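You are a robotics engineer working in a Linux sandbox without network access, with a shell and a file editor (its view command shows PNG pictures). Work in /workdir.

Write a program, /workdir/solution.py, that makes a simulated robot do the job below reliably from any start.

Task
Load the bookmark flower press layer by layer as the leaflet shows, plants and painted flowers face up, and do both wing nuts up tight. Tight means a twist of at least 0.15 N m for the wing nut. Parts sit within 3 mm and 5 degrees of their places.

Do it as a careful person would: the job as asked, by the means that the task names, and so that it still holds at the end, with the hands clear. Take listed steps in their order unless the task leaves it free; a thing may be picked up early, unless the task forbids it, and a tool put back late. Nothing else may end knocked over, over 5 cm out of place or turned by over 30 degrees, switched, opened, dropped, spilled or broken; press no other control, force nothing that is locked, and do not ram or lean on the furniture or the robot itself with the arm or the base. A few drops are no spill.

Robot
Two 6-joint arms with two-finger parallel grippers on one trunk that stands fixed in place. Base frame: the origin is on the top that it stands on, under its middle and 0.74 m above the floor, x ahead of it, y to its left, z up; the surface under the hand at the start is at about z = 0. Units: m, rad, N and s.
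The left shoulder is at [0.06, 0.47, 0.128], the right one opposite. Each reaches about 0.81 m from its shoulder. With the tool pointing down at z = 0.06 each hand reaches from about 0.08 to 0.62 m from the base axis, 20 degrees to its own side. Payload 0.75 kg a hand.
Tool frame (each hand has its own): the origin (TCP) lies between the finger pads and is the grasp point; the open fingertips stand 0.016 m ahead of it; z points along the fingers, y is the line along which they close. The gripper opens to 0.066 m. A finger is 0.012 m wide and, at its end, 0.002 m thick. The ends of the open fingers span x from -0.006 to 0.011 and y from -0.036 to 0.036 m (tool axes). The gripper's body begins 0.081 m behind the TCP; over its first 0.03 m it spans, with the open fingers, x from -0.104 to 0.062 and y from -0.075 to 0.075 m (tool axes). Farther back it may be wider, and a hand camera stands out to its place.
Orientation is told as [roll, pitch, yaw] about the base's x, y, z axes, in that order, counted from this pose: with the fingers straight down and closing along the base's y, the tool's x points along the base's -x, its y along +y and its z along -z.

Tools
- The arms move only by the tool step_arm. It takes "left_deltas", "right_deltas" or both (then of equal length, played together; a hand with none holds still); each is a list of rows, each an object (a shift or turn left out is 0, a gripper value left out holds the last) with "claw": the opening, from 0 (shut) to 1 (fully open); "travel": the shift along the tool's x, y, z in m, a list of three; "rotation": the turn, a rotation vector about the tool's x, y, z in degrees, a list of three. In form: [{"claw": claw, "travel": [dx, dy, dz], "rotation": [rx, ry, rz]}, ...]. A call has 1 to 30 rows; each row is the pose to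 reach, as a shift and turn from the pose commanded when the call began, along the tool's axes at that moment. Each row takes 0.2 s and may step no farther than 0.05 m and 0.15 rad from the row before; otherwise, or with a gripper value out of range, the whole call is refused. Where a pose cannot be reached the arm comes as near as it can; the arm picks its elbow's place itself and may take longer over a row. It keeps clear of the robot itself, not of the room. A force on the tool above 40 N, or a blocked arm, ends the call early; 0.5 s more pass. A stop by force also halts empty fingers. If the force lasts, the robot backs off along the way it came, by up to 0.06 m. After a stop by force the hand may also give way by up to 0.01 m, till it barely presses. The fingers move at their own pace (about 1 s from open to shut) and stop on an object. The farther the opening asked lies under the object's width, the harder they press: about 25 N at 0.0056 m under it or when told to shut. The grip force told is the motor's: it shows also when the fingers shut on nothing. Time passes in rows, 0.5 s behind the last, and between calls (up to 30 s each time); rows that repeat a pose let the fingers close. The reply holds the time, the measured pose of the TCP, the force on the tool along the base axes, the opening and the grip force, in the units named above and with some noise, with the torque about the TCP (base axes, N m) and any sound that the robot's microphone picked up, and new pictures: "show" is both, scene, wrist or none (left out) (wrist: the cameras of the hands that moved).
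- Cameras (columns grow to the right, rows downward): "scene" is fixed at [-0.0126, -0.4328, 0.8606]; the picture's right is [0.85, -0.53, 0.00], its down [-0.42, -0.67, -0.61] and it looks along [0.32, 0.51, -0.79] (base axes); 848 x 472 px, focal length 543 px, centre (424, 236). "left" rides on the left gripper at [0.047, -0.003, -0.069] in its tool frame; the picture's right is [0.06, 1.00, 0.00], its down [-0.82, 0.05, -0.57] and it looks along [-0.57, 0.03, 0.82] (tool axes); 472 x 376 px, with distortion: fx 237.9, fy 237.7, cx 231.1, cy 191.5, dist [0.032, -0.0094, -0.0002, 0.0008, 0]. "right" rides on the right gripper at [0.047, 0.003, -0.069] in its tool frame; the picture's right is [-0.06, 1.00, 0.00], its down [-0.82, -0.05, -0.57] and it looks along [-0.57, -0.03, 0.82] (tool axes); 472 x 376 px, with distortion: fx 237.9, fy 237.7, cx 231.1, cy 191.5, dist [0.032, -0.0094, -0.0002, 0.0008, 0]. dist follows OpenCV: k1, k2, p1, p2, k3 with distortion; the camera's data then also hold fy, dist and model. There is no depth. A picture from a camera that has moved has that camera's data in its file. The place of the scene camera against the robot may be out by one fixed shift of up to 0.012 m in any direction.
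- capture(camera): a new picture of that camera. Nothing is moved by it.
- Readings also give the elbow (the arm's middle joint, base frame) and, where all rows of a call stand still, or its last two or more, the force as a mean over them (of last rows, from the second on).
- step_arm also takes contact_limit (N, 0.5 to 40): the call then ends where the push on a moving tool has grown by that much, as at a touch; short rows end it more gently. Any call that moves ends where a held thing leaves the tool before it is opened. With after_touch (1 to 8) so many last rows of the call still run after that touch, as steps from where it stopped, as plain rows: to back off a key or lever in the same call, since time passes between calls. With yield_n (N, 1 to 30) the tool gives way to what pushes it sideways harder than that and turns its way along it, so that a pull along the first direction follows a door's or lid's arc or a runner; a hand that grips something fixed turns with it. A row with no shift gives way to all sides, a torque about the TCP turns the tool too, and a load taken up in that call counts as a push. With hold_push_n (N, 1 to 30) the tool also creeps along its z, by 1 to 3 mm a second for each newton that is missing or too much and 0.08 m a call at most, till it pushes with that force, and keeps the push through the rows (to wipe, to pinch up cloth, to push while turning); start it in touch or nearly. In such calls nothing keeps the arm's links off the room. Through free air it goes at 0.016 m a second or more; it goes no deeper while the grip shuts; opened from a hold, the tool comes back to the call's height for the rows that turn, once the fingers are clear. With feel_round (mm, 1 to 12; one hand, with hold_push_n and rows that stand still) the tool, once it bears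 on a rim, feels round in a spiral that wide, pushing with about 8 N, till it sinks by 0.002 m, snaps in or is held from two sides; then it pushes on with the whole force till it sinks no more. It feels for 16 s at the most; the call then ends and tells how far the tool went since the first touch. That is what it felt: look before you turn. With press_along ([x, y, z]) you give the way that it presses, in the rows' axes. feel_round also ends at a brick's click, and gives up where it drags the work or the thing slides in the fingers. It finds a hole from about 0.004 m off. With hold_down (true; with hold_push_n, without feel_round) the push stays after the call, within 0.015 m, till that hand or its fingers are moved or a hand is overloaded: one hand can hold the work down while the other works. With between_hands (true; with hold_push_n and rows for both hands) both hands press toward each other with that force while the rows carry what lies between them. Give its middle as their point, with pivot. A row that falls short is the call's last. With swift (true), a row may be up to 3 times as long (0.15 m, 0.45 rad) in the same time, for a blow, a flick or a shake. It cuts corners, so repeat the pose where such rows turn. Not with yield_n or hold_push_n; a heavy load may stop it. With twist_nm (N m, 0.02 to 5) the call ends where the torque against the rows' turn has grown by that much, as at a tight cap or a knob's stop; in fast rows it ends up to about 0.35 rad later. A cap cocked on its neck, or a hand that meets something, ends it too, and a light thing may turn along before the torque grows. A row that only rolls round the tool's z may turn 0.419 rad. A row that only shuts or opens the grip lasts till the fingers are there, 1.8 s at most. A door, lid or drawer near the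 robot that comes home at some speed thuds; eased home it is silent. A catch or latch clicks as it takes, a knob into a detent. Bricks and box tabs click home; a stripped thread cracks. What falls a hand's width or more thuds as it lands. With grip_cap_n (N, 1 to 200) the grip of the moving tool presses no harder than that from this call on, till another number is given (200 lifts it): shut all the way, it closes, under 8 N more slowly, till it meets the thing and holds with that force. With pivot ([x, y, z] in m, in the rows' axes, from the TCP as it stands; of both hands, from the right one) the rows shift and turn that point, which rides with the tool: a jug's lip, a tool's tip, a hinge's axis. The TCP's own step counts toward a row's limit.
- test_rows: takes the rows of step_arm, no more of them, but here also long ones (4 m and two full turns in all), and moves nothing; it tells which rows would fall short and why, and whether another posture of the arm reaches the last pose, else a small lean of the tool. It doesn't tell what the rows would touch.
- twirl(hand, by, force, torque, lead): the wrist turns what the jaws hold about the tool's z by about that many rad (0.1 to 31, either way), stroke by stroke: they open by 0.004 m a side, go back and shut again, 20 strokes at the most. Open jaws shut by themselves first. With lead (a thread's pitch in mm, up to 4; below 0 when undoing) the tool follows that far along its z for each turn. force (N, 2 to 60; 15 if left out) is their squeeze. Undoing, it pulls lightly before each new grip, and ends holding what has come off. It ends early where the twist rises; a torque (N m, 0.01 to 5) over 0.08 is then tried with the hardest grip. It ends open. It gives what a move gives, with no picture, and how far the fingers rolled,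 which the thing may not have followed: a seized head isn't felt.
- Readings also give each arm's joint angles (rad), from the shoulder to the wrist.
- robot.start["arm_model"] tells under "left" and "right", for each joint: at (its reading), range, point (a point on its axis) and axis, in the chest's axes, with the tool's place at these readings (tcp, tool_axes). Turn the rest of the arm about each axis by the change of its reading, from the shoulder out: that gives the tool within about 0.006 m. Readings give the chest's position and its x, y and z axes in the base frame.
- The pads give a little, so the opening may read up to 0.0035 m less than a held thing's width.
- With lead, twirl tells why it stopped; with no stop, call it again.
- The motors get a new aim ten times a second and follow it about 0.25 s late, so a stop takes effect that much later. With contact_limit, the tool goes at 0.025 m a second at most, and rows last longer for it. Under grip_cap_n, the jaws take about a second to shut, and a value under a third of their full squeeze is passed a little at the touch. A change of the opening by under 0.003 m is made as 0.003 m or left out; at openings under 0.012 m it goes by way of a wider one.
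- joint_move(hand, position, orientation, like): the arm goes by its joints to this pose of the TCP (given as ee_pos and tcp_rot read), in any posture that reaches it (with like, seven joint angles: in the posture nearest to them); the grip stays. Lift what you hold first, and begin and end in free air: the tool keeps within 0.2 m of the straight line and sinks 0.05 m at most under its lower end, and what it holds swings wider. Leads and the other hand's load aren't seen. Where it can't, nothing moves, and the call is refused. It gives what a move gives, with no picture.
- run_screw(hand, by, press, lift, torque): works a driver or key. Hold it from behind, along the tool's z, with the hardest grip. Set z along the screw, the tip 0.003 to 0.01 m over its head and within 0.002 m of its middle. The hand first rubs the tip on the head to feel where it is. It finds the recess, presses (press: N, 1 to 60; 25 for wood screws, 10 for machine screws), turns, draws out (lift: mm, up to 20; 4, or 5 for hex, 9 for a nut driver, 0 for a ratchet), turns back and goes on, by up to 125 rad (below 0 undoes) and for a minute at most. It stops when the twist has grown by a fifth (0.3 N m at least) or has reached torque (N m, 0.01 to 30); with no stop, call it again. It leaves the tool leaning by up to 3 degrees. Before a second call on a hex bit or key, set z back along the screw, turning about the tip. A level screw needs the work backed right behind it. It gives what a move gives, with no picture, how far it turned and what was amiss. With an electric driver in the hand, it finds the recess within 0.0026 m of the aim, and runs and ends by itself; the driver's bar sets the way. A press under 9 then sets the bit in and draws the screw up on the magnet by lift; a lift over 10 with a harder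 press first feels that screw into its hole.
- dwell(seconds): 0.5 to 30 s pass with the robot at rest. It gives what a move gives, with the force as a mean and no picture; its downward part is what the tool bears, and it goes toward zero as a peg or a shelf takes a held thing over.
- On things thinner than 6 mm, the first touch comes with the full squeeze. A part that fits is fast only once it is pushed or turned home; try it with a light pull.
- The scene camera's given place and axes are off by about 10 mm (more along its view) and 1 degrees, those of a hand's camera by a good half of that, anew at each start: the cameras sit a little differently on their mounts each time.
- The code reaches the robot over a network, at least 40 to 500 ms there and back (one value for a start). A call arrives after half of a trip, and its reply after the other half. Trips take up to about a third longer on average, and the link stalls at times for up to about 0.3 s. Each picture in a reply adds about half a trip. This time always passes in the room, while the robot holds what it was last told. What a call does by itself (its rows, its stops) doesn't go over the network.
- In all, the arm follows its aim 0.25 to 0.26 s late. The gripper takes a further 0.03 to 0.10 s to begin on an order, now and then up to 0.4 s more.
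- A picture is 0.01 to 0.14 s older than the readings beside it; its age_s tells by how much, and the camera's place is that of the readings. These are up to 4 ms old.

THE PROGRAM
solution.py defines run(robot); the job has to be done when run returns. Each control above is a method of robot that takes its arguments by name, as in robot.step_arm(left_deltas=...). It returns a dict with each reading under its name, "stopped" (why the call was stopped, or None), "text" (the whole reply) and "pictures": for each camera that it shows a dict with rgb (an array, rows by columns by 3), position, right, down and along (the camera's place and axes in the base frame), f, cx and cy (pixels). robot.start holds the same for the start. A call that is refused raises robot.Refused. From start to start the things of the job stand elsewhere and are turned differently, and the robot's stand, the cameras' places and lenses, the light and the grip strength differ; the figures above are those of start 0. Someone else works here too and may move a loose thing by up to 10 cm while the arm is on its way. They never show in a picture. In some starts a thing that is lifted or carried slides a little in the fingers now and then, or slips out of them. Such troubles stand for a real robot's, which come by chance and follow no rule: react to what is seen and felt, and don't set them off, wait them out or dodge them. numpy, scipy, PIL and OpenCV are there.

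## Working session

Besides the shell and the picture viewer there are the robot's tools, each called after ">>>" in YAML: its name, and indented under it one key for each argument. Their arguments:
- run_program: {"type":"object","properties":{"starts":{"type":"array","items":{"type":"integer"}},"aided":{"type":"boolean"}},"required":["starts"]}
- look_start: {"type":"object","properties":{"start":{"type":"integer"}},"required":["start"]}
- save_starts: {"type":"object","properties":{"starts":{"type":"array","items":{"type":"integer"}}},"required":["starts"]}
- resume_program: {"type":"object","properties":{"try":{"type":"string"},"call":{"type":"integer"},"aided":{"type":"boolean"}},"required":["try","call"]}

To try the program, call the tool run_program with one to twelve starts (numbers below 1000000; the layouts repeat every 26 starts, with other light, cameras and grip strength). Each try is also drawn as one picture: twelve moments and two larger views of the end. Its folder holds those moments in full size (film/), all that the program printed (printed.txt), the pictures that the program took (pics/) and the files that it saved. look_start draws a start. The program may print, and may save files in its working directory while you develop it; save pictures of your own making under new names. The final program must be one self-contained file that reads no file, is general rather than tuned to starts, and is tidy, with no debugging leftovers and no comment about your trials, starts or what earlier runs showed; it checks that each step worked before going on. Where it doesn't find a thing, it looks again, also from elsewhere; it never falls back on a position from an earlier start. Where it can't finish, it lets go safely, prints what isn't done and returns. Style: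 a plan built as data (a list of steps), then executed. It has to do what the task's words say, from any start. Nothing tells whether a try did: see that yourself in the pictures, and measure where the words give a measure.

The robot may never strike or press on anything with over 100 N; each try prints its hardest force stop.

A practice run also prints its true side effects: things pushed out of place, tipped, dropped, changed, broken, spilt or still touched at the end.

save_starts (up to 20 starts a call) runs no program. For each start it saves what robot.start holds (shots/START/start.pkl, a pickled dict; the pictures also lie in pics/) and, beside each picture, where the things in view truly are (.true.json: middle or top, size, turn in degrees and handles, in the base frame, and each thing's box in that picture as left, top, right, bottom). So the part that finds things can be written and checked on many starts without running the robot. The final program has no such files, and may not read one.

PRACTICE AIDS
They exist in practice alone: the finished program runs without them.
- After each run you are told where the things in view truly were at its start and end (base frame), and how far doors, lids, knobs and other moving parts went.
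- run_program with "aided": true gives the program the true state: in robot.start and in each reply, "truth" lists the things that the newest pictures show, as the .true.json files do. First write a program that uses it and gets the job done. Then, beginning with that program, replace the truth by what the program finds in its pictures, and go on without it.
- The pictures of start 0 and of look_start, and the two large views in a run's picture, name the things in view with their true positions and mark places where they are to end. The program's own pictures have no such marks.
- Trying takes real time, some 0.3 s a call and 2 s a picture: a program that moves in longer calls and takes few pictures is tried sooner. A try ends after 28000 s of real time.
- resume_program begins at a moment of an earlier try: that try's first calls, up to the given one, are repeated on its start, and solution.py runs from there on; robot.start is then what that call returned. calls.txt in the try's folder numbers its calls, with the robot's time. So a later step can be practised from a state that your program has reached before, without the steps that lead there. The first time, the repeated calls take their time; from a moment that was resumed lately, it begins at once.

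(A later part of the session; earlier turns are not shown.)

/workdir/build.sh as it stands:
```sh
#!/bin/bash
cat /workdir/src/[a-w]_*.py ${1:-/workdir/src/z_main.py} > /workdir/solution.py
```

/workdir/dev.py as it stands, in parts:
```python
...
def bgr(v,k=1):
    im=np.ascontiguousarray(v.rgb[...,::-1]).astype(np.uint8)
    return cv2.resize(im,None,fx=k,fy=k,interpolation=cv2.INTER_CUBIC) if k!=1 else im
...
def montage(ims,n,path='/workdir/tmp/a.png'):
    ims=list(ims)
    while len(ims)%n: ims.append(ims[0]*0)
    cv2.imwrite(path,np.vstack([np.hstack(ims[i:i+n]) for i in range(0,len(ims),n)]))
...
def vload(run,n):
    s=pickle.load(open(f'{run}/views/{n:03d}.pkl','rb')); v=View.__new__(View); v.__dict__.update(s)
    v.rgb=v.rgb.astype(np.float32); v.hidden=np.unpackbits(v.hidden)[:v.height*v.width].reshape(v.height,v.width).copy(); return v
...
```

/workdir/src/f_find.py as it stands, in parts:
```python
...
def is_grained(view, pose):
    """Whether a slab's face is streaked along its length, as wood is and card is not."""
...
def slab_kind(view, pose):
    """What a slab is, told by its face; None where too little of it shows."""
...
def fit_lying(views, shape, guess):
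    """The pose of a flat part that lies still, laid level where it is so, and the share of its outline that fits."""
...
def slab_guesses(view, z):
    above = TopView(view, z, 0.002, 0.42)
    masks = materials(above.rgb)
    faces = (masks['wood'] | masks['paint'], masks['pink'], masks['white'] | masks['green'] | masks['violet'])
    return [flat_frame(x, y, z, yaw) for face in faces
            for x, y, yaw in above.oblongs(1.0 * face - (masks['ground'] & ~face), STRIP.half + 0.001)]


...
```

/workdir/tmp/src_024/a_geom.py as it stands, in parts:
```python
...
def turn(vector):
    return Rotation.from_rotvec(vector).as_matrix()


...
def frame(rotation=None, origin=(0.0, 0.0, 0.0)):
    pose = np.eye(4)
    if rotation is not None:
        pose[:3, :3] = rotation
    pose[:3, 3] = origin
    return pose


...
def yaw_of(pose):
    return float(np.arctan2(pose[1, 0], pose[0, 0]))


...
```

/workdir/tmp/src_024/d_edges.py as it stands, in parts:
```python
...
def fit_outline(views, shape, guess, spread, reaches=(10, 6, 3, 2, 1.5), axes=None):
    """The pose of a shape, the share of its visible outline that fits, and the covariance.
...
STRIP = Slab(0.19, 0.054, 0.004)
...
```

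```bash
cd /workdir && cat src/w_debug.py src/z_main.py; cat exp/t_drop2.py; cat dev.py ed.py v.py tr.py
```

```text
DEBUG = {'calls': 0, 'log': None, 'views': 0, 'time': 0}


def trace(*words, view=None):
    if DEBUG.get('offline'):
        return
    if DEBUG['log'] is None:
        DEBUG['log'] = open('trace.txt', 'w', buffering=1)
        os.makedirs('views', exist_ok=True)
    text = ' '.join(np.array2string(w, precision=1 if np.abs(w).max() > 0.9 else 3, suppress_small=True, max_line_width=300)
                    if isinstance(w, np.ndarray) and w.size else str(w) for w in words)
    if view is not None:
        DEBUG['views'] += 1
        view.number = DEBUG['views']
        state = dict(view.__dict__, rgb=view.rgb.astype(np.uint8), hidden=np.packbits(view.hidden))
        pickle.dump(state, open('views/%03d.pkl' % DEBUG['views'], 'wb'))
        text = 'v%d ' % DEBUG['views'] + text
    DEBUG['log'].write('c%d t%.0f %s\n' % (DEBUG['calls'], DEBUG['time'], text))


def record(control, arguments, reply):
    DEBUG['calls'] += 1
    DEBUG['time'] = reply.get('time', 0)
    if 'truth' in reply:
        DEBUG['truth'] = reply['truth']
    plain = ('_ee_pos', '_tcp_rot', '_contact_force', '_torque', '_finger_gap', '_grip_force', '_joint angles', '_elbow',
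             'chest ', 'time:', 'joints allow', 'pictures', '_mean force', 'truth', 'taken')
    extra = [line for line in reply['text'].split('\n') if line and not any(p in line[:30] for p in plain)]
    if extra or reply['stopped']:
        trace('NOTE', control, reply['stopped'], extra)


def show_truth(*names):
    for t in DEBUG.get('truth', []):
        if any(n in t['name'] for n in names):
            trace('   TRUTH', t['name'], t['centre'], t.get('yaw'), t.get('tilt'), {k: v for k, v in t.items() if k not in ('name', 'centre', 'yaw', 'tilt', 'size', 'box', 'foot_top_z')} or '')


class _Saver(pickle.Pickler):
    def persistent_id(self, obj):
        if obj is self.robot:
            return 'robot'
        for name, value in globals().items():
            if value is obj and name.isupper() and not isinstance(obj, (int, float, str, tuple, list, dict, np.ndarray)):
                return name
        if isinstance(obj, type) and globals().get(obj.__name__) is obj and obj.__name__ != 'Rotation':
            return obj.__name__
        return None


def save_state(job, label):
    with open('state_%s.pkl' % label, 'wb') as file:
        saver = _Saver(file)
        saver.robot = job.rig.robot
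        saver.dump((DEBUG['calls'], job))
    trace('STATE', label, 'saved at call', DEBUG['calls'])


def load_state(robot, path):
    class Loader_(pickle.Unpickler):
        def persistent_load(self, name):
            return robot if name == 'robot' else globals()[name]
    DEBUG['calls'], job = Loader_(open(path, 'rb')).load()
    return job


def trace_joints(arm, rows):
    if DEBUG.get('offline'):
        return
    if 'jlog' not in DEBUG:
        DEBUG['jlog'] = open('joints.txt', 'w', buffering=1)
    last = DEBUG.get('last' + arm.hand, (arm.aim, arm.joints))
    DEBUG['last' + arm.hand] = (arm.aim.copy(), arm.joints.copy())
    f = lambda v: ' '.join('%6.1f' % x for x in v * 1e3)
    DEBUG['jlog'].write('c%d %s n%d daim %s | dq %s | lag %s | sag %s | gap %.1f F %s\n' % (DEBUG['calls'], arm.hand[0], len(rows), f(arm.aim - last[0]), f(arm.joints - last[1]), f(arm.aim - arm.joints), f(arm.sag), arm.gap * 1e3, arm.force))


# ---------------------------------------------------------------- the job

RIGHT, LEFT = -1, 1

PLAN = [
    ('lay', 'card', 0),
    ('lay', 'pansy sheet', 0),
    ('lay', 'blotter', 0),
    ('lay', 'card', 0),
    ('lay', 'fern sheet', 0),
    ('lay', 'blotter', 0),
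    ('lay', 'top board', 0),
    ('lay', 'washer', RIGHT),
    ('lay', 'washer', LEFT),
    ('fasten', 'wing nut', RIGHT),
    ('fasten', 'wing nut', LEFT),
]


class Job(Fastener):
    """Carries the steps out, and takes a step up again after a mishap."""

    TRIES = 10

    def free_hands(self):
        """Puts down what is still held, then opens the hands and lifts them."""
        grasp, self.carried = self.carried, None
        if grasp is not None and grasp.holds:
            self.put_back(grasp)
        self.let_go()

    def carry_out(self, action, kind, end):
        self.missed = []
        for attempt in range(self.TRIES):
            try:
                self.retrying = attempt > 0
                if self.retrying:
                    self.free_hands()
                for arm in self.arms:
                    if arm.lost or attempt % 4 == 3:
                        self.use(arm)
                        self.take_bearings(arm)
                return getattr(self, action)(kind, end)
            except Trouble as trouble:
                trace('TROUBLE', trouble)
                show_truth('')
                print(f'{kind}: {trouble}')
        raise Trouble(f'the {kind} did not go into its place')


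def run(robot):
    job = Job(robot)
    left = list(PLAN)
    try:
        job.find_mat()
        for arm in job.arms:
            job.take_bearings(arm)
        while left:
            trace('=== STEP', left[0])
            job.carry_out(*left[0])
            show_truth('press', left[0][1])
            left.pop(0)
            save_state(job, len(PLAN) - len(left))
    except Trouble as trouble:
        print(f'Stopped, since {trouble}. Not done:', ', '.join(f'{action} {kind}' for action, kind, _ in left))
    try:
        job.free_hands()
        for arm in job.arms:
            job.rest(arm)
    except Trouble as trouble:
        print(f'The hands may not be clear: {trouble}')


# ---------------------------------------------------------------- the job

RIGHT, LEFT = -1, 1

PLAN = [
    ('lay', 'card', 0),
    ('lay', 'pansy sheet', 0),
    ('lay', 'blotter', 0),
    ('lay', 'card', 0),
    ('lay', 'fern sheet', 0),
    ('lay', 'blotter', 0),
    ('lay', 'top board', 0),
    ('lay', 'washer', RIGHT),
    ('lay', 'washer', LEFT),
    ('fasten', 'wing nut', RIGHT),
    ('fasten', 'wing nut', LEFT),
]


class Job(Fastener):
    """Carries the steps out, and takes a step up again after a mishap."""

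    TRIES = 10

    def free_hands(self):
        """Puts down what is still held, then opens the hands and lifts them."""
        grasp, self.carried = self.carried, None
        if grasp is not None and grasp.holds:
            self.put_back(grasp)
        self.let_go()

    def carry_out(self, action, kind, end):
        self.missed = []
        for attempt in range(self.TRIES):
            try:
                self.retrying = attempt > 0
                if self.retrying:
                    self.free_hands()
                for arm in self.arms:
                    if arm.lost or attempt % 4 == 3:
                        self.use(arm)
                        self.take_bearings(arm)
                return getattr(self, action)(kind, end)
            except Trouble as trouble:
                trace('TROUBLE', trouble)
                show_truth('')
                print(f'{kind}: {trouble}')
        raise Trouble(f'the {kind} did not go into its place')


class Test(Job):
    dropped = None
    TRIES = 4

    def thread(self, grasp, shape, end):
        key = (len(self.stack), len(self.washers))
        if key != self.dropped:
            self.dropped = key
            arm, rng = grasp.arm, self.rng
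            goal = shifted(self.seat(arm, shape, end, BOLT_TOP + 0.022) @ inverse(grasp.held), [-0.06, 0, 0])
            share = rng.uniform(0.15, 1.0)
            here = frame(arm.pose[:3, :3], np.r_[arm.pose[:2, 3], TRAVEL_HEIGHT])
            goal[2, 3] = TRAVEL_HEIGHT
            trace('DROP at', share)
            arm.go(here, nudged(here, share * difference(goal, here)))
            arm.grip(grasp.opening)
            arm.look()
            raise Trouble('test drop')
        return super().thread(grasp, shape, end)


def run(robot):
    job = Test(robot)
    job.rng = np.random.default_rng(int(robot.start['pictures']['left']['rgb'].sum()))
    PLAN[:] = PLAN[:6]
    left = list(PLAN)
    try:
        job.find_mat()
        for arm in job.arms:
            job.take_bearings(arm)
        while left:
            trace('=== STEP', left[0])
            job.carry_out(*left[0])
            show_truth('press', left[0][1])
            left.pop(0)
            save_state(job, len(PLAN) - len(left))
    except Trouble as trouble:
        print(f'Stopped, since {trouble}. Not done:', ', '.join(f'{action} {kind}' for action, kind, _ in left))
    try:
        job.free_hands()
        for arm in job.arms:
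            job.rest(arm)
    except Trouble as trouble:
        print(f'The hands may not be clear: {trouble}')
import glob,pickle,json,os
for f in sorted(glob.glob('/workdir/src/[a-w]_*.py')): exec(compile(open(f).read(),f,'exec'))
np.set_printoptions(precision=4,suppress=True,linewidth=170)
def load(path):
    p=json.load(open(path[:-4]+'.json')); p['rgb']=cv2.imread(path)[...,::-1]; return View(p)
def bgr(v,k=1):
    im=np.ascontiguousarray(v.rgb[...,::-1]).astype(np.uint8)
    return cv2.resize(im,None,fx=k,fy=k,interpolation=cv2.INTER_CUBIC) if k!=1 else im
def dots(im,pts,col=(0,0,255),k=1,r=0):
    for p in np.reshape(pts,(-1,2)):
        if np.abs(p).max()<5000: cv2.circle(im,tuple(np.round((p+.5)*k-.5).astype(int)),r,col,-1)
    return im
def montage(ims,n,path='/workdir/tmp/a.png'):
    ims=list(ims)
    while len(ims)%n: ims.append(ims[0]*0)
    cv2.imwrite(path,np.vstack([np.hstack(ims[i:i+n]) for i in range(0,len(ims),n)]))
def rectify(v,z,x0,x1,y0,y1,res):
    X,Y=np.meshgrid(np.arange(x1,x0,-res),np.arange(y1,y0,-res),indexing='ij')
    px=v.project(np.stack([X,Y,X*0+z],-1)).astype(np.float32)
    return cv2.remap(bgr(v),px[...,0],px[...,1],cv2.INTER_CUBIC)
SPREAD=np.array([.02,.02,.02,.08,.08,.08])
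def tool(r,h): return frame(Rotation.from_euler('xyz',r[h+'_tcp_rot']).as_matrix()@TOOL_DOWN,r[h+'_ee_pos'])
MATY={0:.035,20:.035,14:.085,19:.085,22:.085}
def matpose(s): return flat_frame(.375,MATY.get(s%26,-.015),0,0)
NOM=[(STRIP,flat_frame(x,y,.021,np.pi/2)) for x in(-.1,-.005,.09) for y in(-.255,.255)]+[(BASE,flat_frame(-.015,0,.022,np.pi/2)),(BOARD,flat_frame(.095,0,.02,np.pi/2))]
DEBUG['offline']=True
def vload(run,n):
    s=pickle.load(open(f'{run}/views/{n:03d}.pkl','rb')); v=View.__new__(View); v.__dict__.update(s)
    v.rgb=v.rgb.astype(np.float32); v.hidden=np.unpackbits(v.hidden)[:v.height*v.width].reshape(v.height,v.width).copy(); return v
def lastrun(s=None): return sorted(glob.glob('/workdir/runs/*_start%s'%('*' if s is None else s)))[-1]
def allviews():
    out=[]
    for s in pickle.load(open('/workdir/tmp/V.pkl','rb')):
        v=View.__new__(View); v.__dict__.update(s); v.rgb=v.rgb.astype(np.float32); out.append(v)
    return out
def show(run,ns,k=1.3,n=3):
    ims=[]
    for i in ns:
        im=bgr(vload(run,i),k); cv2.putText(im,str(i),(5,20),0,.7,(0,0,255),2); ims.append(im)
    montage(ims,n)
def crop(v,p,k=4,size=400,poses=(),label=None):
    M=np.array([[k,0,size/2-k*p[0]],[0,k,size/2-k*p[1]]])
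    im=cv2.warpAffine(bgr(v),M,(size,size),flags=cv2.INTER_CUBIC)
    for pose,col in zip(poses,((0,0,255),(0,255,0),(255,0,255))):
        for _,px in NUT.outlines(v,pose):
            cv2.polylines(im,[np.round((px*k+M[:,2])*16).astype(np.int32)],True,col,1,cv2.LINE_AA,4)
    if label is not None: cv2.putText(im,str(label),(5,20),0,.7,(0,0,255),2)
    return im
def tips(run,ns,k=3,size=480,n=4,z=.012):
    run=glob.glob('/workdir/runs/'+run+'*')[0]
    montage([crop(v,v.project(apply(v.tool,[0,0,z])),k,size,label=i) for i in ns for v in [vload(run,i)]],n)
def sub(path, old, new, count=1):
    s=open(path).read()
    assert s.count(old)>=1, (path, old)
    assert count!=1 or s.count(old)==1, (path, old, s.count(old))
    open(path,'w').write(s.replace(old,new))
import sys
from dev import *
run=glob.glob('/workdir/runs/'+sys.argv[1]+'*')[0]; ns=[int(a) for a in sys.argv[2:]]
show(run,ns,1.3 if len(ns)>4 else 1.8,3 if len(ns)>4 else min(2,len(ns)))
import sys,re,glob
run=sys.argv[1]; n=int(sys.argv[2]); pat=sys.argv[3] if len(sys.argv)>3 else ''
for d in sorted(glob.glob('/workdir/runs/'+run)):
    L=[l.rstrip() for l in open(d+'/trace.txt')]
    out=[];last=''
    for l in L:
        m=re.search(r' (v\d+) look',l)
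        if m: last=m.group(1); continue
        if 'TRUTH' in l or 'NOTE' in l or 'STATE' in l: continue
        out.append(re.sub(r' +',' ',l)[:150]+(' <'+last if last else '')); last=''
    for i,l in enumerate(out):
        if 'TROUBLE' in l and pat in l:
            print('##',d.split('/')[-1]); print('\n'.join(out[max(0,i-n):i+1]))
```

```bash
cd /workdir && ./build.sh && cat > t20.py <<'E'
from dev import *
ims=[]
for run,ns in (('025_start45',(55,56,59)),('025_start2',(69,70,72)),('025_start20',(58,61,62))):
    for i in ns:
        im=bgr(vload('runs/'+run,i),1.2); cv2.putText(im,run[4:]+' '+str(i),(5,20),0,.7,(0,0,255),2); ims.append(im)
montage(ims,3)
E
python t20.py; python tr.py '025_start45' 14 "" | tail -50
```

```text
c139 t288 DROP at 0.9855518390909133
c142 t0 TROUBLE test drop <v52
## 025_start45
c165 t397 noted [('card', [-71.0, -8.0, 22.0]), ('washer', [-115.0, 25.0, 19.0]), ('washer', [-115.0, -25.0, 19.0])] <v64
c167 t407 noted [('blotter', [-100.0, -254.0, 21.0]), ('washer', [-115.0, -25.0, 19.0]), ('washer', [-115.0, 25.0, 19.0])] <v65
c168 t410 noted [('washer', [-115.0, -24.0, 19.0]), ('washer', [-115.0, 25.0, 19.0])] <v66
c170 t420 noted [('card', [-71.0, -8.0, 23.0]), ('washer', [-115.0, 25.0, 19.0]), ('washer', [-115.0, -25.0, 19.0])] <v67
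c172 t431 noted [('blotter', [-100.0, -255.0, 21.0]), ('washer', [-115.0, 25.0, 19.0]), ('washer', [-115.0, -25.0, 19.0])] <v68
c173 t435 noted [('washer', [-115.0, -25.0, 19.0]), ('washer', [-115.0, 25.0, 19.0])] <v69
c175 t446 noted [('card', [-71.0, -8.0, 22.0]), ('washer', [-115.0, -25.0, 19.0]), ('washer', [-115.0, 25.0, 19.0])] <v70
c177 t457 noted [('blotter', [-100.0, -254.0, 21.0]), ('washer', [-115.0, 25.0, 19.0]), ('washer', [-115.0, -25.0, 19.0])] <v71
c178 t460 noted [('washer', [-115.0, -25.0, 19.0]), ('washer', [-115.0, 25.0, 19.0])] <v72
c180 t471 noted [('card', [-71.0, -8.0, 22.0]), ('washer', [-115.0, 24.0, 19.0]), ('washer', [-115.0, -25.0, 19.0])] <v73
c182 t481 noted [('blotter', [-100.0, -254.0, 21.0]), ('washer', [-115.0, 25.0, 19.0]), ('washer', [-115.0, -25.0, 19.0])] <v74
c183 t485 noted [('washer', [-115.0, -24.0, 19.0]), ('washer', [-115.0, 25.0, 19.0])] <v75
c185 t497 noted [('card', [-71.0, -8.0, 23.0]), ('washer', [-115.0, -25.0, 19.0]), ('washer', [-115.0, 25.0, 19.0])] <v76
c187 t507 noted [('blotter', [-100.0, -254.0, 21.0]), ('washer', [-115.0, 25.0, 19.0]), ('washer', [-115.0, -25.0, 19.0])] <v77
c187 t507 TROUBLE the card is not where it was seen
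## 025_start45
c205 t597 noted [('blotter', [-100.0, -254.0, 21.0]), ('washer', [-115.0, -25.0, 19.0]), ('washer', [-115.0, 25.0, 19.0])] <v87
c206 t600 noted [('washer', [-115.0, -25.0, 19.0]), ('washer', [-115.0, 25.0, 19.0])] <v88
c208 t611 noted [('card', [-71.0, -8.0, 22.0]), ('washer', [-115.0, -25.0, 19.0]), ('washer', [-115.0, 25.0, 19.0])] <v89
c210 t621 noted [('blotter', [-100.0, -254.0, 21.0]), ('washer', [-115.0, -25.0, 19.0]), ('washer', [-115.0, 25.0, 19.0])] <v90
c211 t625 noted [('washer', [-115.0, -25.0, 19.0]), ('washer', [-115.0, 25.0, 19.0])] <v91
c213 t635 noted [('card', [-71.0, -8.0, 22.0]), ('washer', [-115.0, 25.0, 19.0]), ('washer', [-115.0, -25.0, 19.0])] <v92
c215 t646 noted [('blotter', [-100.0, -255.0, 21.0]), ('washer', [-115.0, -25.0, 19.0]), ('washer', [-115.0, 25.0, 19.0])] <v93
c216 t650 noted [('washer', [-115.0, -25.0, 19.0]), ('washer', [-115.0, 25.0, 19.0])] <v94
c218 t661 noted [('washer', [-115.0, -25.0, 19.0]), ('washer', [-115.0, 25.0, 19.0])] <v95
c219 t669 noted [('blotter', [-100.0, -255.0, 21.0]), ('blotter', [-100.0, -255.0, 21.0]), ('washer', [-115.0, -25.0, 19.0])] <v96
c221 t675 noted [('fern sheet', [-6.0, 255.0, 21.0]), ('washer', [-115.0, 25.0, 19.0])] <v97
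c222 t682 noted [('fern sheet', [-5.0, 255.0, 19.0]), ('washer', [-115.0, -25.0, 19.0]), ('washer', [-115.0, 25.0, 19.0])] <v98
c223 t689 noted [('top board', [95.0, -0.0, 20.0]), ('fern sheet', [-7.0, 255.0, 21.0]), ('washer', [-115.0, 25.0, 19.0])] <v99
c225 t698 noted [('top board', [95.0, 0.0, 20.0]), ('card', [-71.0, -5.0, 14.0]), ('washer', [-115.0, -25.0, 19.0]), ('blotter', [-33.0, 0.0, 59.0]),  <v100
c225 t698 TROUBLE the card lies where no hand can take it
## 025_start45
c251 t825 noted [('card', [-71.0, -7.0, 21.0]), ('washer', [-115.0, -25.0, 19.0]), ('washer', [-115.0, 24.0, 19.0])] <v114
c253 t836 noted [('blotter', [-100.0, -254.0, 21.0]), ('washer', [-115.0, -25.0, 19.0]), ('washer', [-115.0, 25.0, 19.0])] <v115
c254 t839 noted [('washer', [-115.0, -25.0, 19.0]), ('washer', [-115.0, 25.0, 19.0])] <v116
c256 t849 noted [('card', [-71.0, -8.0, 23.0]), ('washer', [-115.0, -25.0, 19.0]), ('washer', [-115.0, 25.0, 19.0])] <v117
c258 t860 noted [('blotter', [-100.0, -255.0, 21.0]), ('washer', [-115.0, 25.0, 19.0]), ('washer', [-115.0, -25.0, 19.0])] <v118
c259 t863 noted [('washer', [-115.0, 25.0, 19.0]), ('washer', [-115.0, -24.0, 19.0])] <v119
c261 t874 noted [('card', [-71.0, -8.0, 23.0]), ('washer', [-115.0, -25.0, 19.0]), ('washer', [-115.0, 25.0, 19.0])] <v120
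c263 t885 noted [('blotter', [-100.0, -254.0, 21.0]), ('washer', [-115.0, 25.0, 19.0]), ('washer', [-115.0, -25.0, 19.0])] <v121
c264 t888 noted [('washer', [-115.0, -25.0, 19.0]), ('washer', [-115.0, 25.0, 19.0])] <v122
c266 t898 noted [('card', [-71.0, -8.0, 23.0]), ('washer', [-115.0, -25.0, 19.0]), ('washer', [-115.0, 25.0, 19.0])] <v123
c268 t909 noted [('blotter', [-100.0, -254.0, 21.0]), ('washer', [-115.0, 25.0, 19.0]), ('washer', [-115.0, -25.0, 19.0])] <v124
c269 t912 noted [('washer', [-115.0, -24.0, 19.0]), ('washer', [-115.0, 25.0, 19.0])] <v125
c271 t922 noted [('card', [-71.0, -8.0, 22.0]), ('washer', [-115.0, 25.0, 19.0]), ('washer', [-115.0, -25.0, 19.0])] <v126
c273 t933 noted [('blotter', [-100.0, -255.0, 21.0]), ('washer', [-115.0, 25.0, 19.0]), ('washer', [-115.0, -25.0, 19.0])] <v127
c273 t933 TROUBLE the card is not where it was seen
```

View /workdir/tmp/a.png

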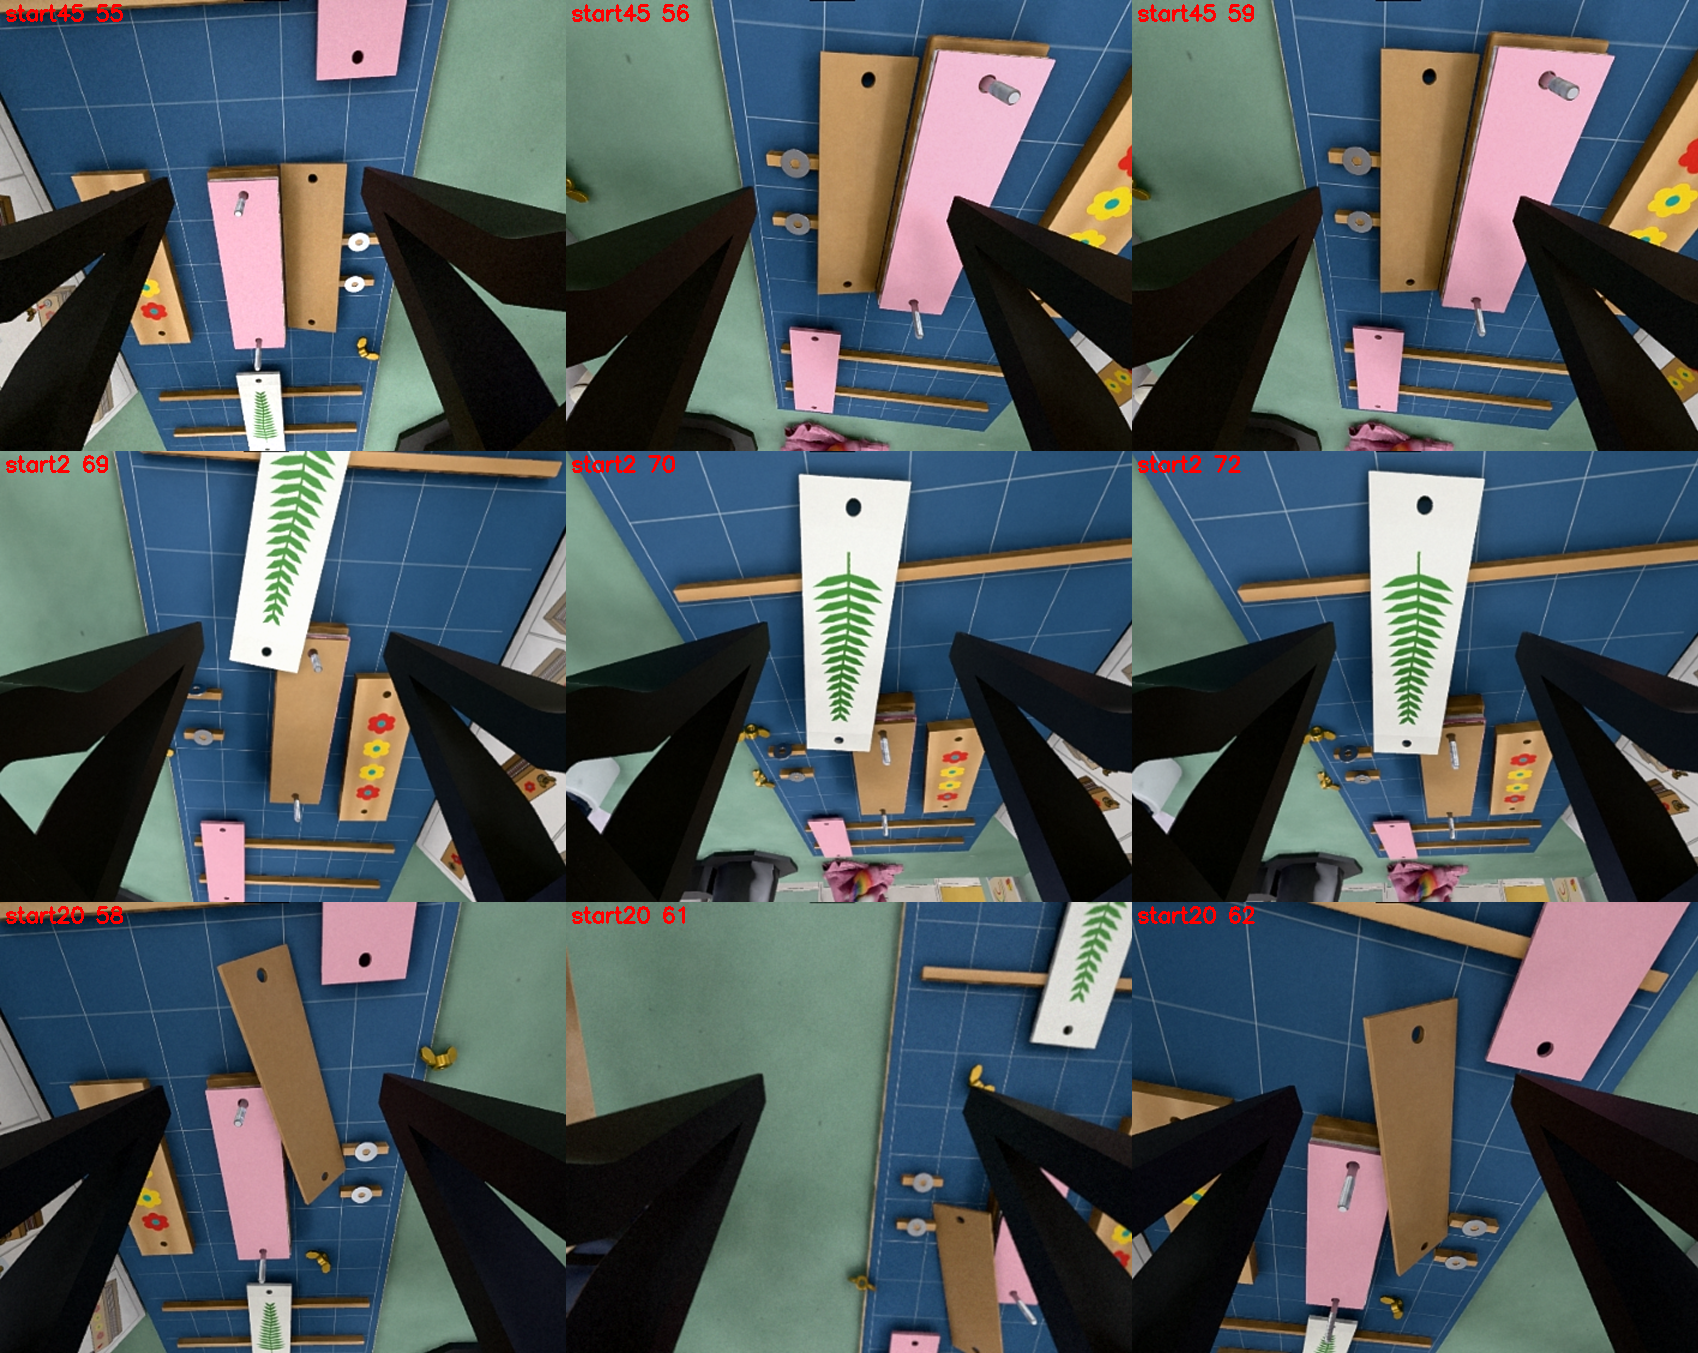

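```bash
cd /workdir && cat > t21.py <<'E'
from dev import *
import time
def fit_tilted(views, shape, guess):
    spread = np.array([0.02, 0.02, 0.02, 0.3, 0.15, 0.15])
    fits = []
    for roll, pitch in ((0,0),(0.5,0),(-0.5,0),(0,0.2),(0,-0.2),(0.5,0.15),(0.5,-0.15),(-0.5,0.15),(-0.5,-0.15)):
        start = guess @ frame(turn([roll,pitch,0]))
        start, _, _ = fit_outline(views, shape, start, spread, (24,16,10), guess)
        fits.append(fit_outline(views, shape, start, spread, (10,6,3,2,1.5), guess)[:2])
    return fits
for run,ns,kind in (('025_start45',(55,56,59),'card'),('025_start2',(69,70,72),'fern sheet'),('025_start20',(58,61,62),'card')):
    for i in ns:
        v=vload('runs/'+run,i)
        print(run,i)
        for z in (0.02,0.04):
          for g in slab_guesses(v,z):
            k=slab_kind(v,g)
            if k not in (kind,None): continue
            p,s=fit_lying([v],STRIP,g)
            t=time.time()
            fits=fit_tilted([v],STRIP,g); b=max(fits,key=lambda f:f[1])
            print('  ',z,np.round(g[:3,3]*1e3),k,'lying',np.round(p[:3,3]*1e3),'%.2f'%s,'tilted',np.round(b[0][:3,3]*1e3),'tilt %.0f yaw %.0f'%(np.degrees(np.arccos(b[0][2,2])),np.degrees(yaw_of(b[0]))),['%.2f'%f[1] for f in fits],slab_kind(v,b[0]),is_grained(v,b[0]),'%.1fs'%(time.time()-t))
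E
python t21.py
```

```text
025_start45 55
   0.02 [-72.  -6.  20.] card lying [-71.  -8.  22.] 0.80 tilted [-71.  -8.  23.] tilt 10 yaw 91 ['0.82', '0.82', '0.82', '0.82', '0.82', '0.82', '0.82', '0.82', '0.82'] card False 1.1s
   0.02 [90. -6. 20.] None lying [90. -7. 28.] 0.76 tilted [89. -7. 30.] tilt 0 yaw 90 ['0.75', '0.75', '0.75', '0.75', '0.75', '0.76', '0.76', '0.77', '0.75'] None False 0.6s
   0.02 [-182.  242.   20.] None lying [-179.  239.   21.] 0.40 tilted [-164.  245.   49.] tilt 24 yaw 102 ['0.53', '0.46', '0.62', '0.69', '0.45', '0.63', '0.60', '0.45', '0.41'] None False 0.5s
   0.02 [178. 230.  20.] None lying [176. 231.  21.] 0.58 tilted [169. 226.  38.] tilt 42 yaw 97 ['0.49', '0.61', '0.60', '0.59', '0.65', '0.64', '0.69', '0.63', '0.76'] None False 0.4s
   0.02 [246. 296.  20.] None lying [243. 292.  21.] 0.47 tilted [249. 295.  21.] tilt 69 yaw 34 ['0.45', '0.46', '0.15', '0.41', '0.41', '0.50', '0.46', '0.17', '0.72'] None False 0.9s
   0.04 [-66. -12.  40.] card lying [-71.  -9.  24.] 0.81 tilted [-71.  -8.  23.] tilt 10 yaw 91 ['0.82', '0.82', '0.82', '0.82', '0.82', '0.82', '0.82', '0.82', '0.82'] card False 1.0s
   0.04 [ 80. -18.  40.] None lying [87. -9. 33.] 0.80 tilted [89. -7. 30.] tilt 0 yaw 90 ['0.75', '0.75', '0.75', '0.76', '0.75', '0.76', '0.73', '0.75', '0.76'] None False 0.9s
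   0.04 [-172.  202.   40.] None lying [-169.  202.   43.] 0.43 tilted [-185.   75.   10.] tilt 60 yaw 130 ['0.00', '0.38', '0.57', '0.69', '0.44', '0.53', '0.87', '0.57', '0.69'] None False 0.9s
   0.04 [160. 186.  40.] None lying [161. 184.  39.] 0.55 tilted [158. 183.  50.] tilt 25 yaw 98 ['0.86', '0.52', '0.61', '0.53', '0.91', '0.58', '0.62', '0.44', '0.88'] None False 0.5s
   0.04 [228. 252.  40.] None lying [229. 250.  38.] 0.49 tilted [109. 146.  81.] tilt 40 yaw 57 ['0.42', '0.59', '0.26', '0.39', '0.42', '0.47', '0.45', '0.40', '0.44'] None False 0.5s
025_start45 56
   0.02 [-70.  -6.  20.] card lying [-71.  -3.  28.] 0.61 tilted [-70.  -3.  30.] tilt 11 yaw 89 ['0.61', '0.61', '0.61', '0.61', '0.61', '0.61', '0.61', '0.61', '0.61'] card True 1.1s
   0.02 [-182. -248.   20.] None lying [-180. -242.   21.] 0.33 tilted [-137. -175.  105.] tilt 21 yaw 83 ['0.60', '0.30', '0.28', '0.50', '0.40', '0.37', '0.39', '0.46', '0.00'] None False 1.0s
   0.02 [-226. -278.   20.] None lying [-234. -303.   21.] 0.12 tilted [-145. -178.   43.] tilt 60 yaw 76 ['0.24', '0.31', '0.18', '0.23', '0.25', '0.20', '0.47', '0.19', '0.29'] None True 1.0s
   0.04 [-68.  21.  40.] None lying [-69.  19.  38.] 0.61 tilted [-70.  13.  36.] tilt 1 yaw 90 ['0.56', '0.56', '0.56', '0.56', '0.56', '0.56', '0.56', '0.56', '0.55'] card True 1.1s
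   0.04 [-172. -197.   40.] None lying [-171. -197.   40.] 0.36 tilted [-140. -229.  108.] tilt 36 yaw 86 ['0.31', '0.20', '0.85', '0.64', '0.43', '0.69', '0.57', '0.75', '0.45'] None False 0.7s
   0.04 [-214. -239.   40.] None lying [-213. -242.   44.] 0.20 tilted [-175. -174.   69.] tilt 56 yaw 54 ['0.29', '0.24', '0.24', '0.30', '0.34', '0.29', '0.25', '0.25', '0.21'] None False 0.5s
025_start45 59
   0.02 [-69.  -6.  20.] card lying [-70.  -3.  28.] 0.59 tilted [-70.  -3.  30.] tilt 12 yaw 89 ['0.61', '0.61', '0.61', '0.61', '0.61', '0.60', '0.60', '0.61', '0.61'] card True 0.6s
   0.02 [ 95. -14.  20.] None lying [ 92. -14.  22.] 0.77 tilted [107. -12.   7.] tilt 9 yaw 95 ['0.77', '0.00', '0.70', '0.83', '0.77', '0.68', '0.00', '0.73', '0.87'] None False 0.3s
   0.02 [-181. -252.   20.] None lying [-180. -258.   21.] 0.31 tilted [-128.  -83.  140.] tilt 28 yaw 84 ['0.14', '0.18', '0.32', '0.57', '0.48', '0.35', '0.37', '0.48', '0.00'] None False 0.5s
   0.02 [-223. -256.   20.] None lying [-220. -260.   27.] 0.12 tilted [-180. -228.  -35.] tilt 59 yaw 84 ['0.24', '0.21', '0.17', '0.14', '0.65', '0.50', '0.19', '0.67', '0.20'] None True 0.5s
   0.04 [-67.  21.  40.] None lying [-69.  18.  38.] 0.64 tilted [-70.  12.  36.] tilt 2 yaw 90 ['0.60', '0.59', '0.59', '0.60', '0.60', '0.59', '0.59', '0.59', '0.59'] card True 0.8s
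   0.04 [-173. -201.   40.] None lying [-172. -200.   39.] 0.38 tilted [-187. -213.   85.] tilt 21 yaw 93 ['0.21', '0.24', '0.61', '0.55', '0.30', '0.20', '0.27', '0.42', '0.49'] fern sheet False 1.0s
025_start2 69
   0.02 [-180. -239.   20.] None lying [-179. -240.   21.] 0.32 tilted [-167. -166.   51.] tilt 21 yaw 99 ['0.00', '0.45', '0.17', '0.82', '0.76', '0.48', '0.21', '0.34', '0.58'] None False 0.5s
   0.02 [-40. 155.  20.] fern sheet lying [-41. 166.  30.] 1.00 tilted [-41. 166.  30.] tilt 10 yaw 81 ['1.00', '1.00', '1.00', '1.00', '1.00', '1.00', '1.00', '1.00', '1.00'] fern sheet True 0.9s
   0.02 [-246. -289.   20.] None lying [-247. -304.   21.] 0.34 tilted [-200. -284.  -70.] tilt 63 yaw -158 ['0.34', '0.60', '0.32', '0.32', '0.41', '0.28', '0.32', '0.19', '0.30'] None False 0.9s
   0.02 [-224. -247.   20.] None lying [-226. -255.   33.] 0.33 tilted [-136. -261.   68.] tilt 103 yaw 85 ['0.15', '0.87', '0.00', '0.90', '0.73', '0.58', '0.72', '0.59', '0.35'] None False 0.9s
   0.04 [-173. -204.   40.] None lying [-161. -167.   62.] 0.54 tilted [-155. -138.   79.] tilt 28 yaw 100 ['0.00', '0.47', '0.89', '0.93', '0.53', '0.49', '0.58', '0.66', '0.00'] None False 0.8s
   0.04 [-39. 164.  40.] fern sheet lying [-41. 166.  31.] 1.00 tilted [-41. 166.  30.] tilt 10 yaw 81 ['1.00', '1.00', '1.00', '1.00', '1.00', '1.00', '1.00', '1.00', '1.00'] fern sheet True 0.5s
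   0.04 [-215. -228.   40.] None lying [-221. -228.   44.] 0.28 tilted [-135. -216.   57.] tilt 115 yaw 79 ['0.23', '0.50', '0.18', '0.41', '0.99', '0.65', '0.85', '0.53', '0.67'] None False 0.4s
   0.04 [-239. -272.   40.] None lying [-240. -270.   38.] 0.32 tilted [-190. -257.  -49.] tilt 63 yaw 27 ['0.32', '0.37', '0.15', '0.13', '0.47', '0.47', '0.50', '0.61', '0.57'] None False 0.4s
025_start2 70
   0.02 [-47. 126.  20.] fern sheet lying [-46. 135.  27.] 0.47 tilted [-47. 129.  27.] tilt 3 yaw 80 ['0.47', '0.47', '0.46', '0.38', '0.46', '0.27', '0.38', '0.31', '0.45'] fern sheet True 1.2s
   0.02 [-179.  -90.   20.] None lying [-177.  -84.   21.] 0.26 tilted [-136.  -39.   92.] tilt 16 yaw 81 ['0.51', '0.44', '0.56', '0.49', '0.52', '0.74', '0.14', '0.52', '0.66'] None True 0.8s
   0.02 [-237.  -48.   20.] None lying [-246.  -40.   14.] 0.17 tilted [-197.  -29.  -45.] tilt 54 yaw 136 ['0.32', '0.00', '0.68', '0.41', '0.33', '0.00', '0.34', '0.23', '0.40'] None False 0.5s
   0.02 [-223.  -98.   20.] None lying [-217.  -92.   21.] 0.18 tilted [-117.  121.  110.] tilt 49 yaw 57 ['0.21', '0.09', '0.56', '0.25', '0.18', '0.25', '0.00', '0.50', '0.47'] None False 0.4s
   0.04 [-40. 159.  40.] fern sheet lying [-41. 166.  30.] 1.00 tilted [-41. 166.  30.] tilt 10 yaw 81 ['1.00', '1.00', '1.00', '1.00', '0.38', '1.00', '1.00', '1.00', '0.47'] fern sheet True 0.9s
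   0.04 [-164.  -51.   40.] None lying [-165.  -49.   37.] 0.28 tilted [-90.  77. 127.] tilt 18 yaw 80 ['0.49', '0.49', '0.42', '0.41', '0.39', '0.60', '0.52', '0.57', '0.22'] None True 0.5s
025_start2 72
   0.02 [-47. 125.  20.] fern sheet lying [-48. 125.  21.] 0.42 tilted [-44. 135.  27.] tilt 2 yaw 84 ['0.44', '0.31', '0.34', '0.46', '0.46', '0.46', '0.31', '0.28', '0.46'] fern sheet True 0.6s
   0.02 [-179.  -89.   20.] None lying [-177.  -78.   21.] 0.29 tilted [-167.  -81.   -4.] tilt 53 yaw 88 ['0.44', '0.46', '0.27', '0.37', '0.63', '0.39', '0.19', '0.46', '0.59'] None True 0.6s
   0.04 [-40. 158.  40.] fern sheet lying [-41. 166.  30.] 0.85 tilted [-41. 166.  30.] tilt 10 yaw 81 ['1.00', '1.00', '1.00', '1.00', '0.47', '1.00', '0.79', '1.00', '0.51'] fern sheet True 0.6s
   0.04 [-164.  -52.   40.] None lying [-177.  -82.   21.] 0.26 tilted [-157.  -40.   10.] tilt 53 yaw 88 ['0.32', '0.42', '0.42', '0.20', '0.52', '0.33', '0.33', '0.35', '0.49'] None True 0.5s
025_start20 58
   0.02 [-48. -86.  20.] card lying [-50. -87.   4.] 0.58 tilted [-56. -87.  29.] tilt 40 yaw 105 ['0.51', '0.47', '0.93', '0.55', '0.47', '0.53', '0.53', '0.93', '0.93'] card False 1.1s
   0.02 [94. -4. 20.] None lying [91. -6. 27.] 0.83 tilted [89. -7. 30.] tilt 0 yaw 90 ['0.80', '0.80', '0.82', '0.83', '0.83', '0.79', '0.83', '0.79', '0.83'] None False 0.5s
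   0.02 [-182.  224.   20.] None lying [-179.  223.   21.] 0.34 tilted [-174.  213.  -17.] tilt 56 yaw 98 ['0.43', '0.26', '0.00', '0.33', '0.00', '0.00', '0.43', '0.76', '0.00'] None False 0.4s
   0.02 [-226.  216.   20.] None lying [-229.  224.   28.] 0.11 tilted [-238.  205.   57.] tilt 22 yaw 100 ['0.12', '0.17', '0.26', '0.24', '0.48', '0.17', '0.00', '0.67', '0.20'] None False 0.5s
   0.02 [180. 204.  20.] None lying [177. 206.  21.] 0.60 tilted [153. 198.  55.] tilt 43 yaw 95 ['0.55', '0.61', '0.68', '0.31', '0.84', '0.80', '0.46', '0.68', '0.85'] None False 0.5s
   0.04 [-49. -83.  40.] None lying [-48. -84.  46.] 0.30 tilted [-56. -87.  29.] tilt 40 yaw 105 ['0.52', '0.51', '0.93', '0.51', '0.51', '0.47', '0.56', '0.93', '0.93'] card False 0.6s
   0.04 [-171.  199.   40.] None lying [-179.  239.   21.] 0.36 tilted [-140.   71.  102.] tilt 49 yaw 101 ['0.38', '0.47', '0.00', '0.00', '0.38', '0.49', '0.31', '0.29', '0.00'] None False 0.4s
   0.04 [-213.  205.   40.] None lying [-222.  241.   21.] 0.09 tilted [-162.  135.   18.] tilt 62 yaw 116 ['0.21', '0.14', '0.16', '0.22', '0.29', '0.19', '0.21', '0.16', '0.17'] None False 0.5s
025_start20 61
   0.02 [-50. -88.  20.] card lying [-50. -92.  21.] 0.65 tilted [-54. -90.  26.] tilt 39 yaw 105 ['0.99', '0.98', '0.98', '0.72', '0.98', '0.98', '0.99', '0.98', '0.98'] card False 0.5s
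   0.02 [-256. -164.   20.] None lying [-256. -157.   21.] 0.12 tilted [-218. -189.   -0.] tilt 59 yaw -40 ['0.25', '0.20', '0.18', '0.20', '0.20', '0.22', '0.10', '0.24', '0.19'] None False 0.5s
   0.02 [-198. -110.   20.] None lying [-192. -108.   21.] 0.28 tilted [-189. -116.   18.] tilt 12 yaw 92 ['0.23', '0.29', '0.27', '0.30', '0.28', '0.28', '0.30', '0.28', '0.27'] None False 0.5s
   0.02 [-242. -118.   20.] None lying [-243. -109.   21.] 0.15 tilted [-219. -141.    3.] tilt 49 yaw 25 ['0.27', '0.19', '0.15', '0.35', '0.13', '0.20', '0.28', '0.28', '0.16'] None False 0.6s
   0.02 [-198.  198.   20.] None lying [-195.  202.   21.] 0.29 tilted [-197.  197.   36.] tilt 12 yaw 92 ['0.28', '0.25', '0.28', '0.24', '0.32', '0.26', '0.25', '0.30', '0.29'] None False 0.5s
   0.04 [-59. -75.  40.] card lying [-50. -92.  21.] 0.65 tilted [-54. -90.  26.] tilt 39 yaw 105 ['0.98', '0.99', '0.98', '0.67', '0.98', '0.98', '0.99', '0.98', '0.98'] card False 0.6s
   0.04 [-259. -139.   40.] None lying [-258. -139.   40.] 0.18 tilted [-187.  -86.   64.] tilt 76 yaw -67 ['0.18', '0.17', '0.20', '0.42', '0.21', '0.20', '0.24', '0.21', '0.23'] None False 0.5s
   0.04 [-27. 255.  40.] None lying [-10. 255.  21.] 1.00 tilted [ -7. 255.  17.] tilt 0 yaw 87 ['0.99', '0.99', '1.00', '0.99', '1.00', '0.51', '0.40', '1.00', '1.00'] fern sheet True 0.5s
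   0.04 [-199.  -91.   40.] None lying [-193.  -95.   42.] 0.35 tilted [-168.  -81.   65.] tilt 79 yaw 83 ['0.59', '0.65', '0.67', '0.29', '0.29', '0.68', '0.60', '0.69', '0.29'] None False 0.5s
   0.04 [-243.  -95.   40.] None lying [-246. -108.   21.] 0.14 tilted [-213. -116.    2.] tilt 48 yaw 9 ['0.25', '0.21', '0.22', '0.25', '0.26', '0.26', '0.26', '0.26', '0.16'] None False 0.5s
   0.04 [-199.  207.   40.] None lying [-195.  212.   21.] 0.31 tilted [-200.  212.   55.] tilt 12 yaw 90 ['0.18', '0.26', '0.35', '0.24', '0.32', '0.20', '0.23', '0.28', '0.24'] None False 0.5s
025_start20 62
   0.02 [-49. -80.  20.] card lying [-54. -78.  -3.] 0.54 tilted [-55. -88.  31.] tilt 40 yaw 105 ['0.86', '0.41', '0.86', '0.56', '0.86', '0.41', '0.41', '0.86', '0.86'] card False 0.6s
   0.02 [ -99. -256.   20.] None lying [-100. -255.   21.] 0.95 tilted [-100. -256.   21.] tilt 2 yaw 89 ['0.96', '0.96', '0.96', '0.96', '0.96', '0.96', '0.96', '0.96', '0.96'] None False 0.4s
   0.04 [-43. -89.  40.] None lying [-42. -91.  52.] 0.32 tilted [-55. -88.  31.] tilt 40 yaw 105 ['0.41', '0.48', '0.86', '0.25', '0.86', '0.42', '0.41', '0.86', '0.86'] card False 0.6s
```

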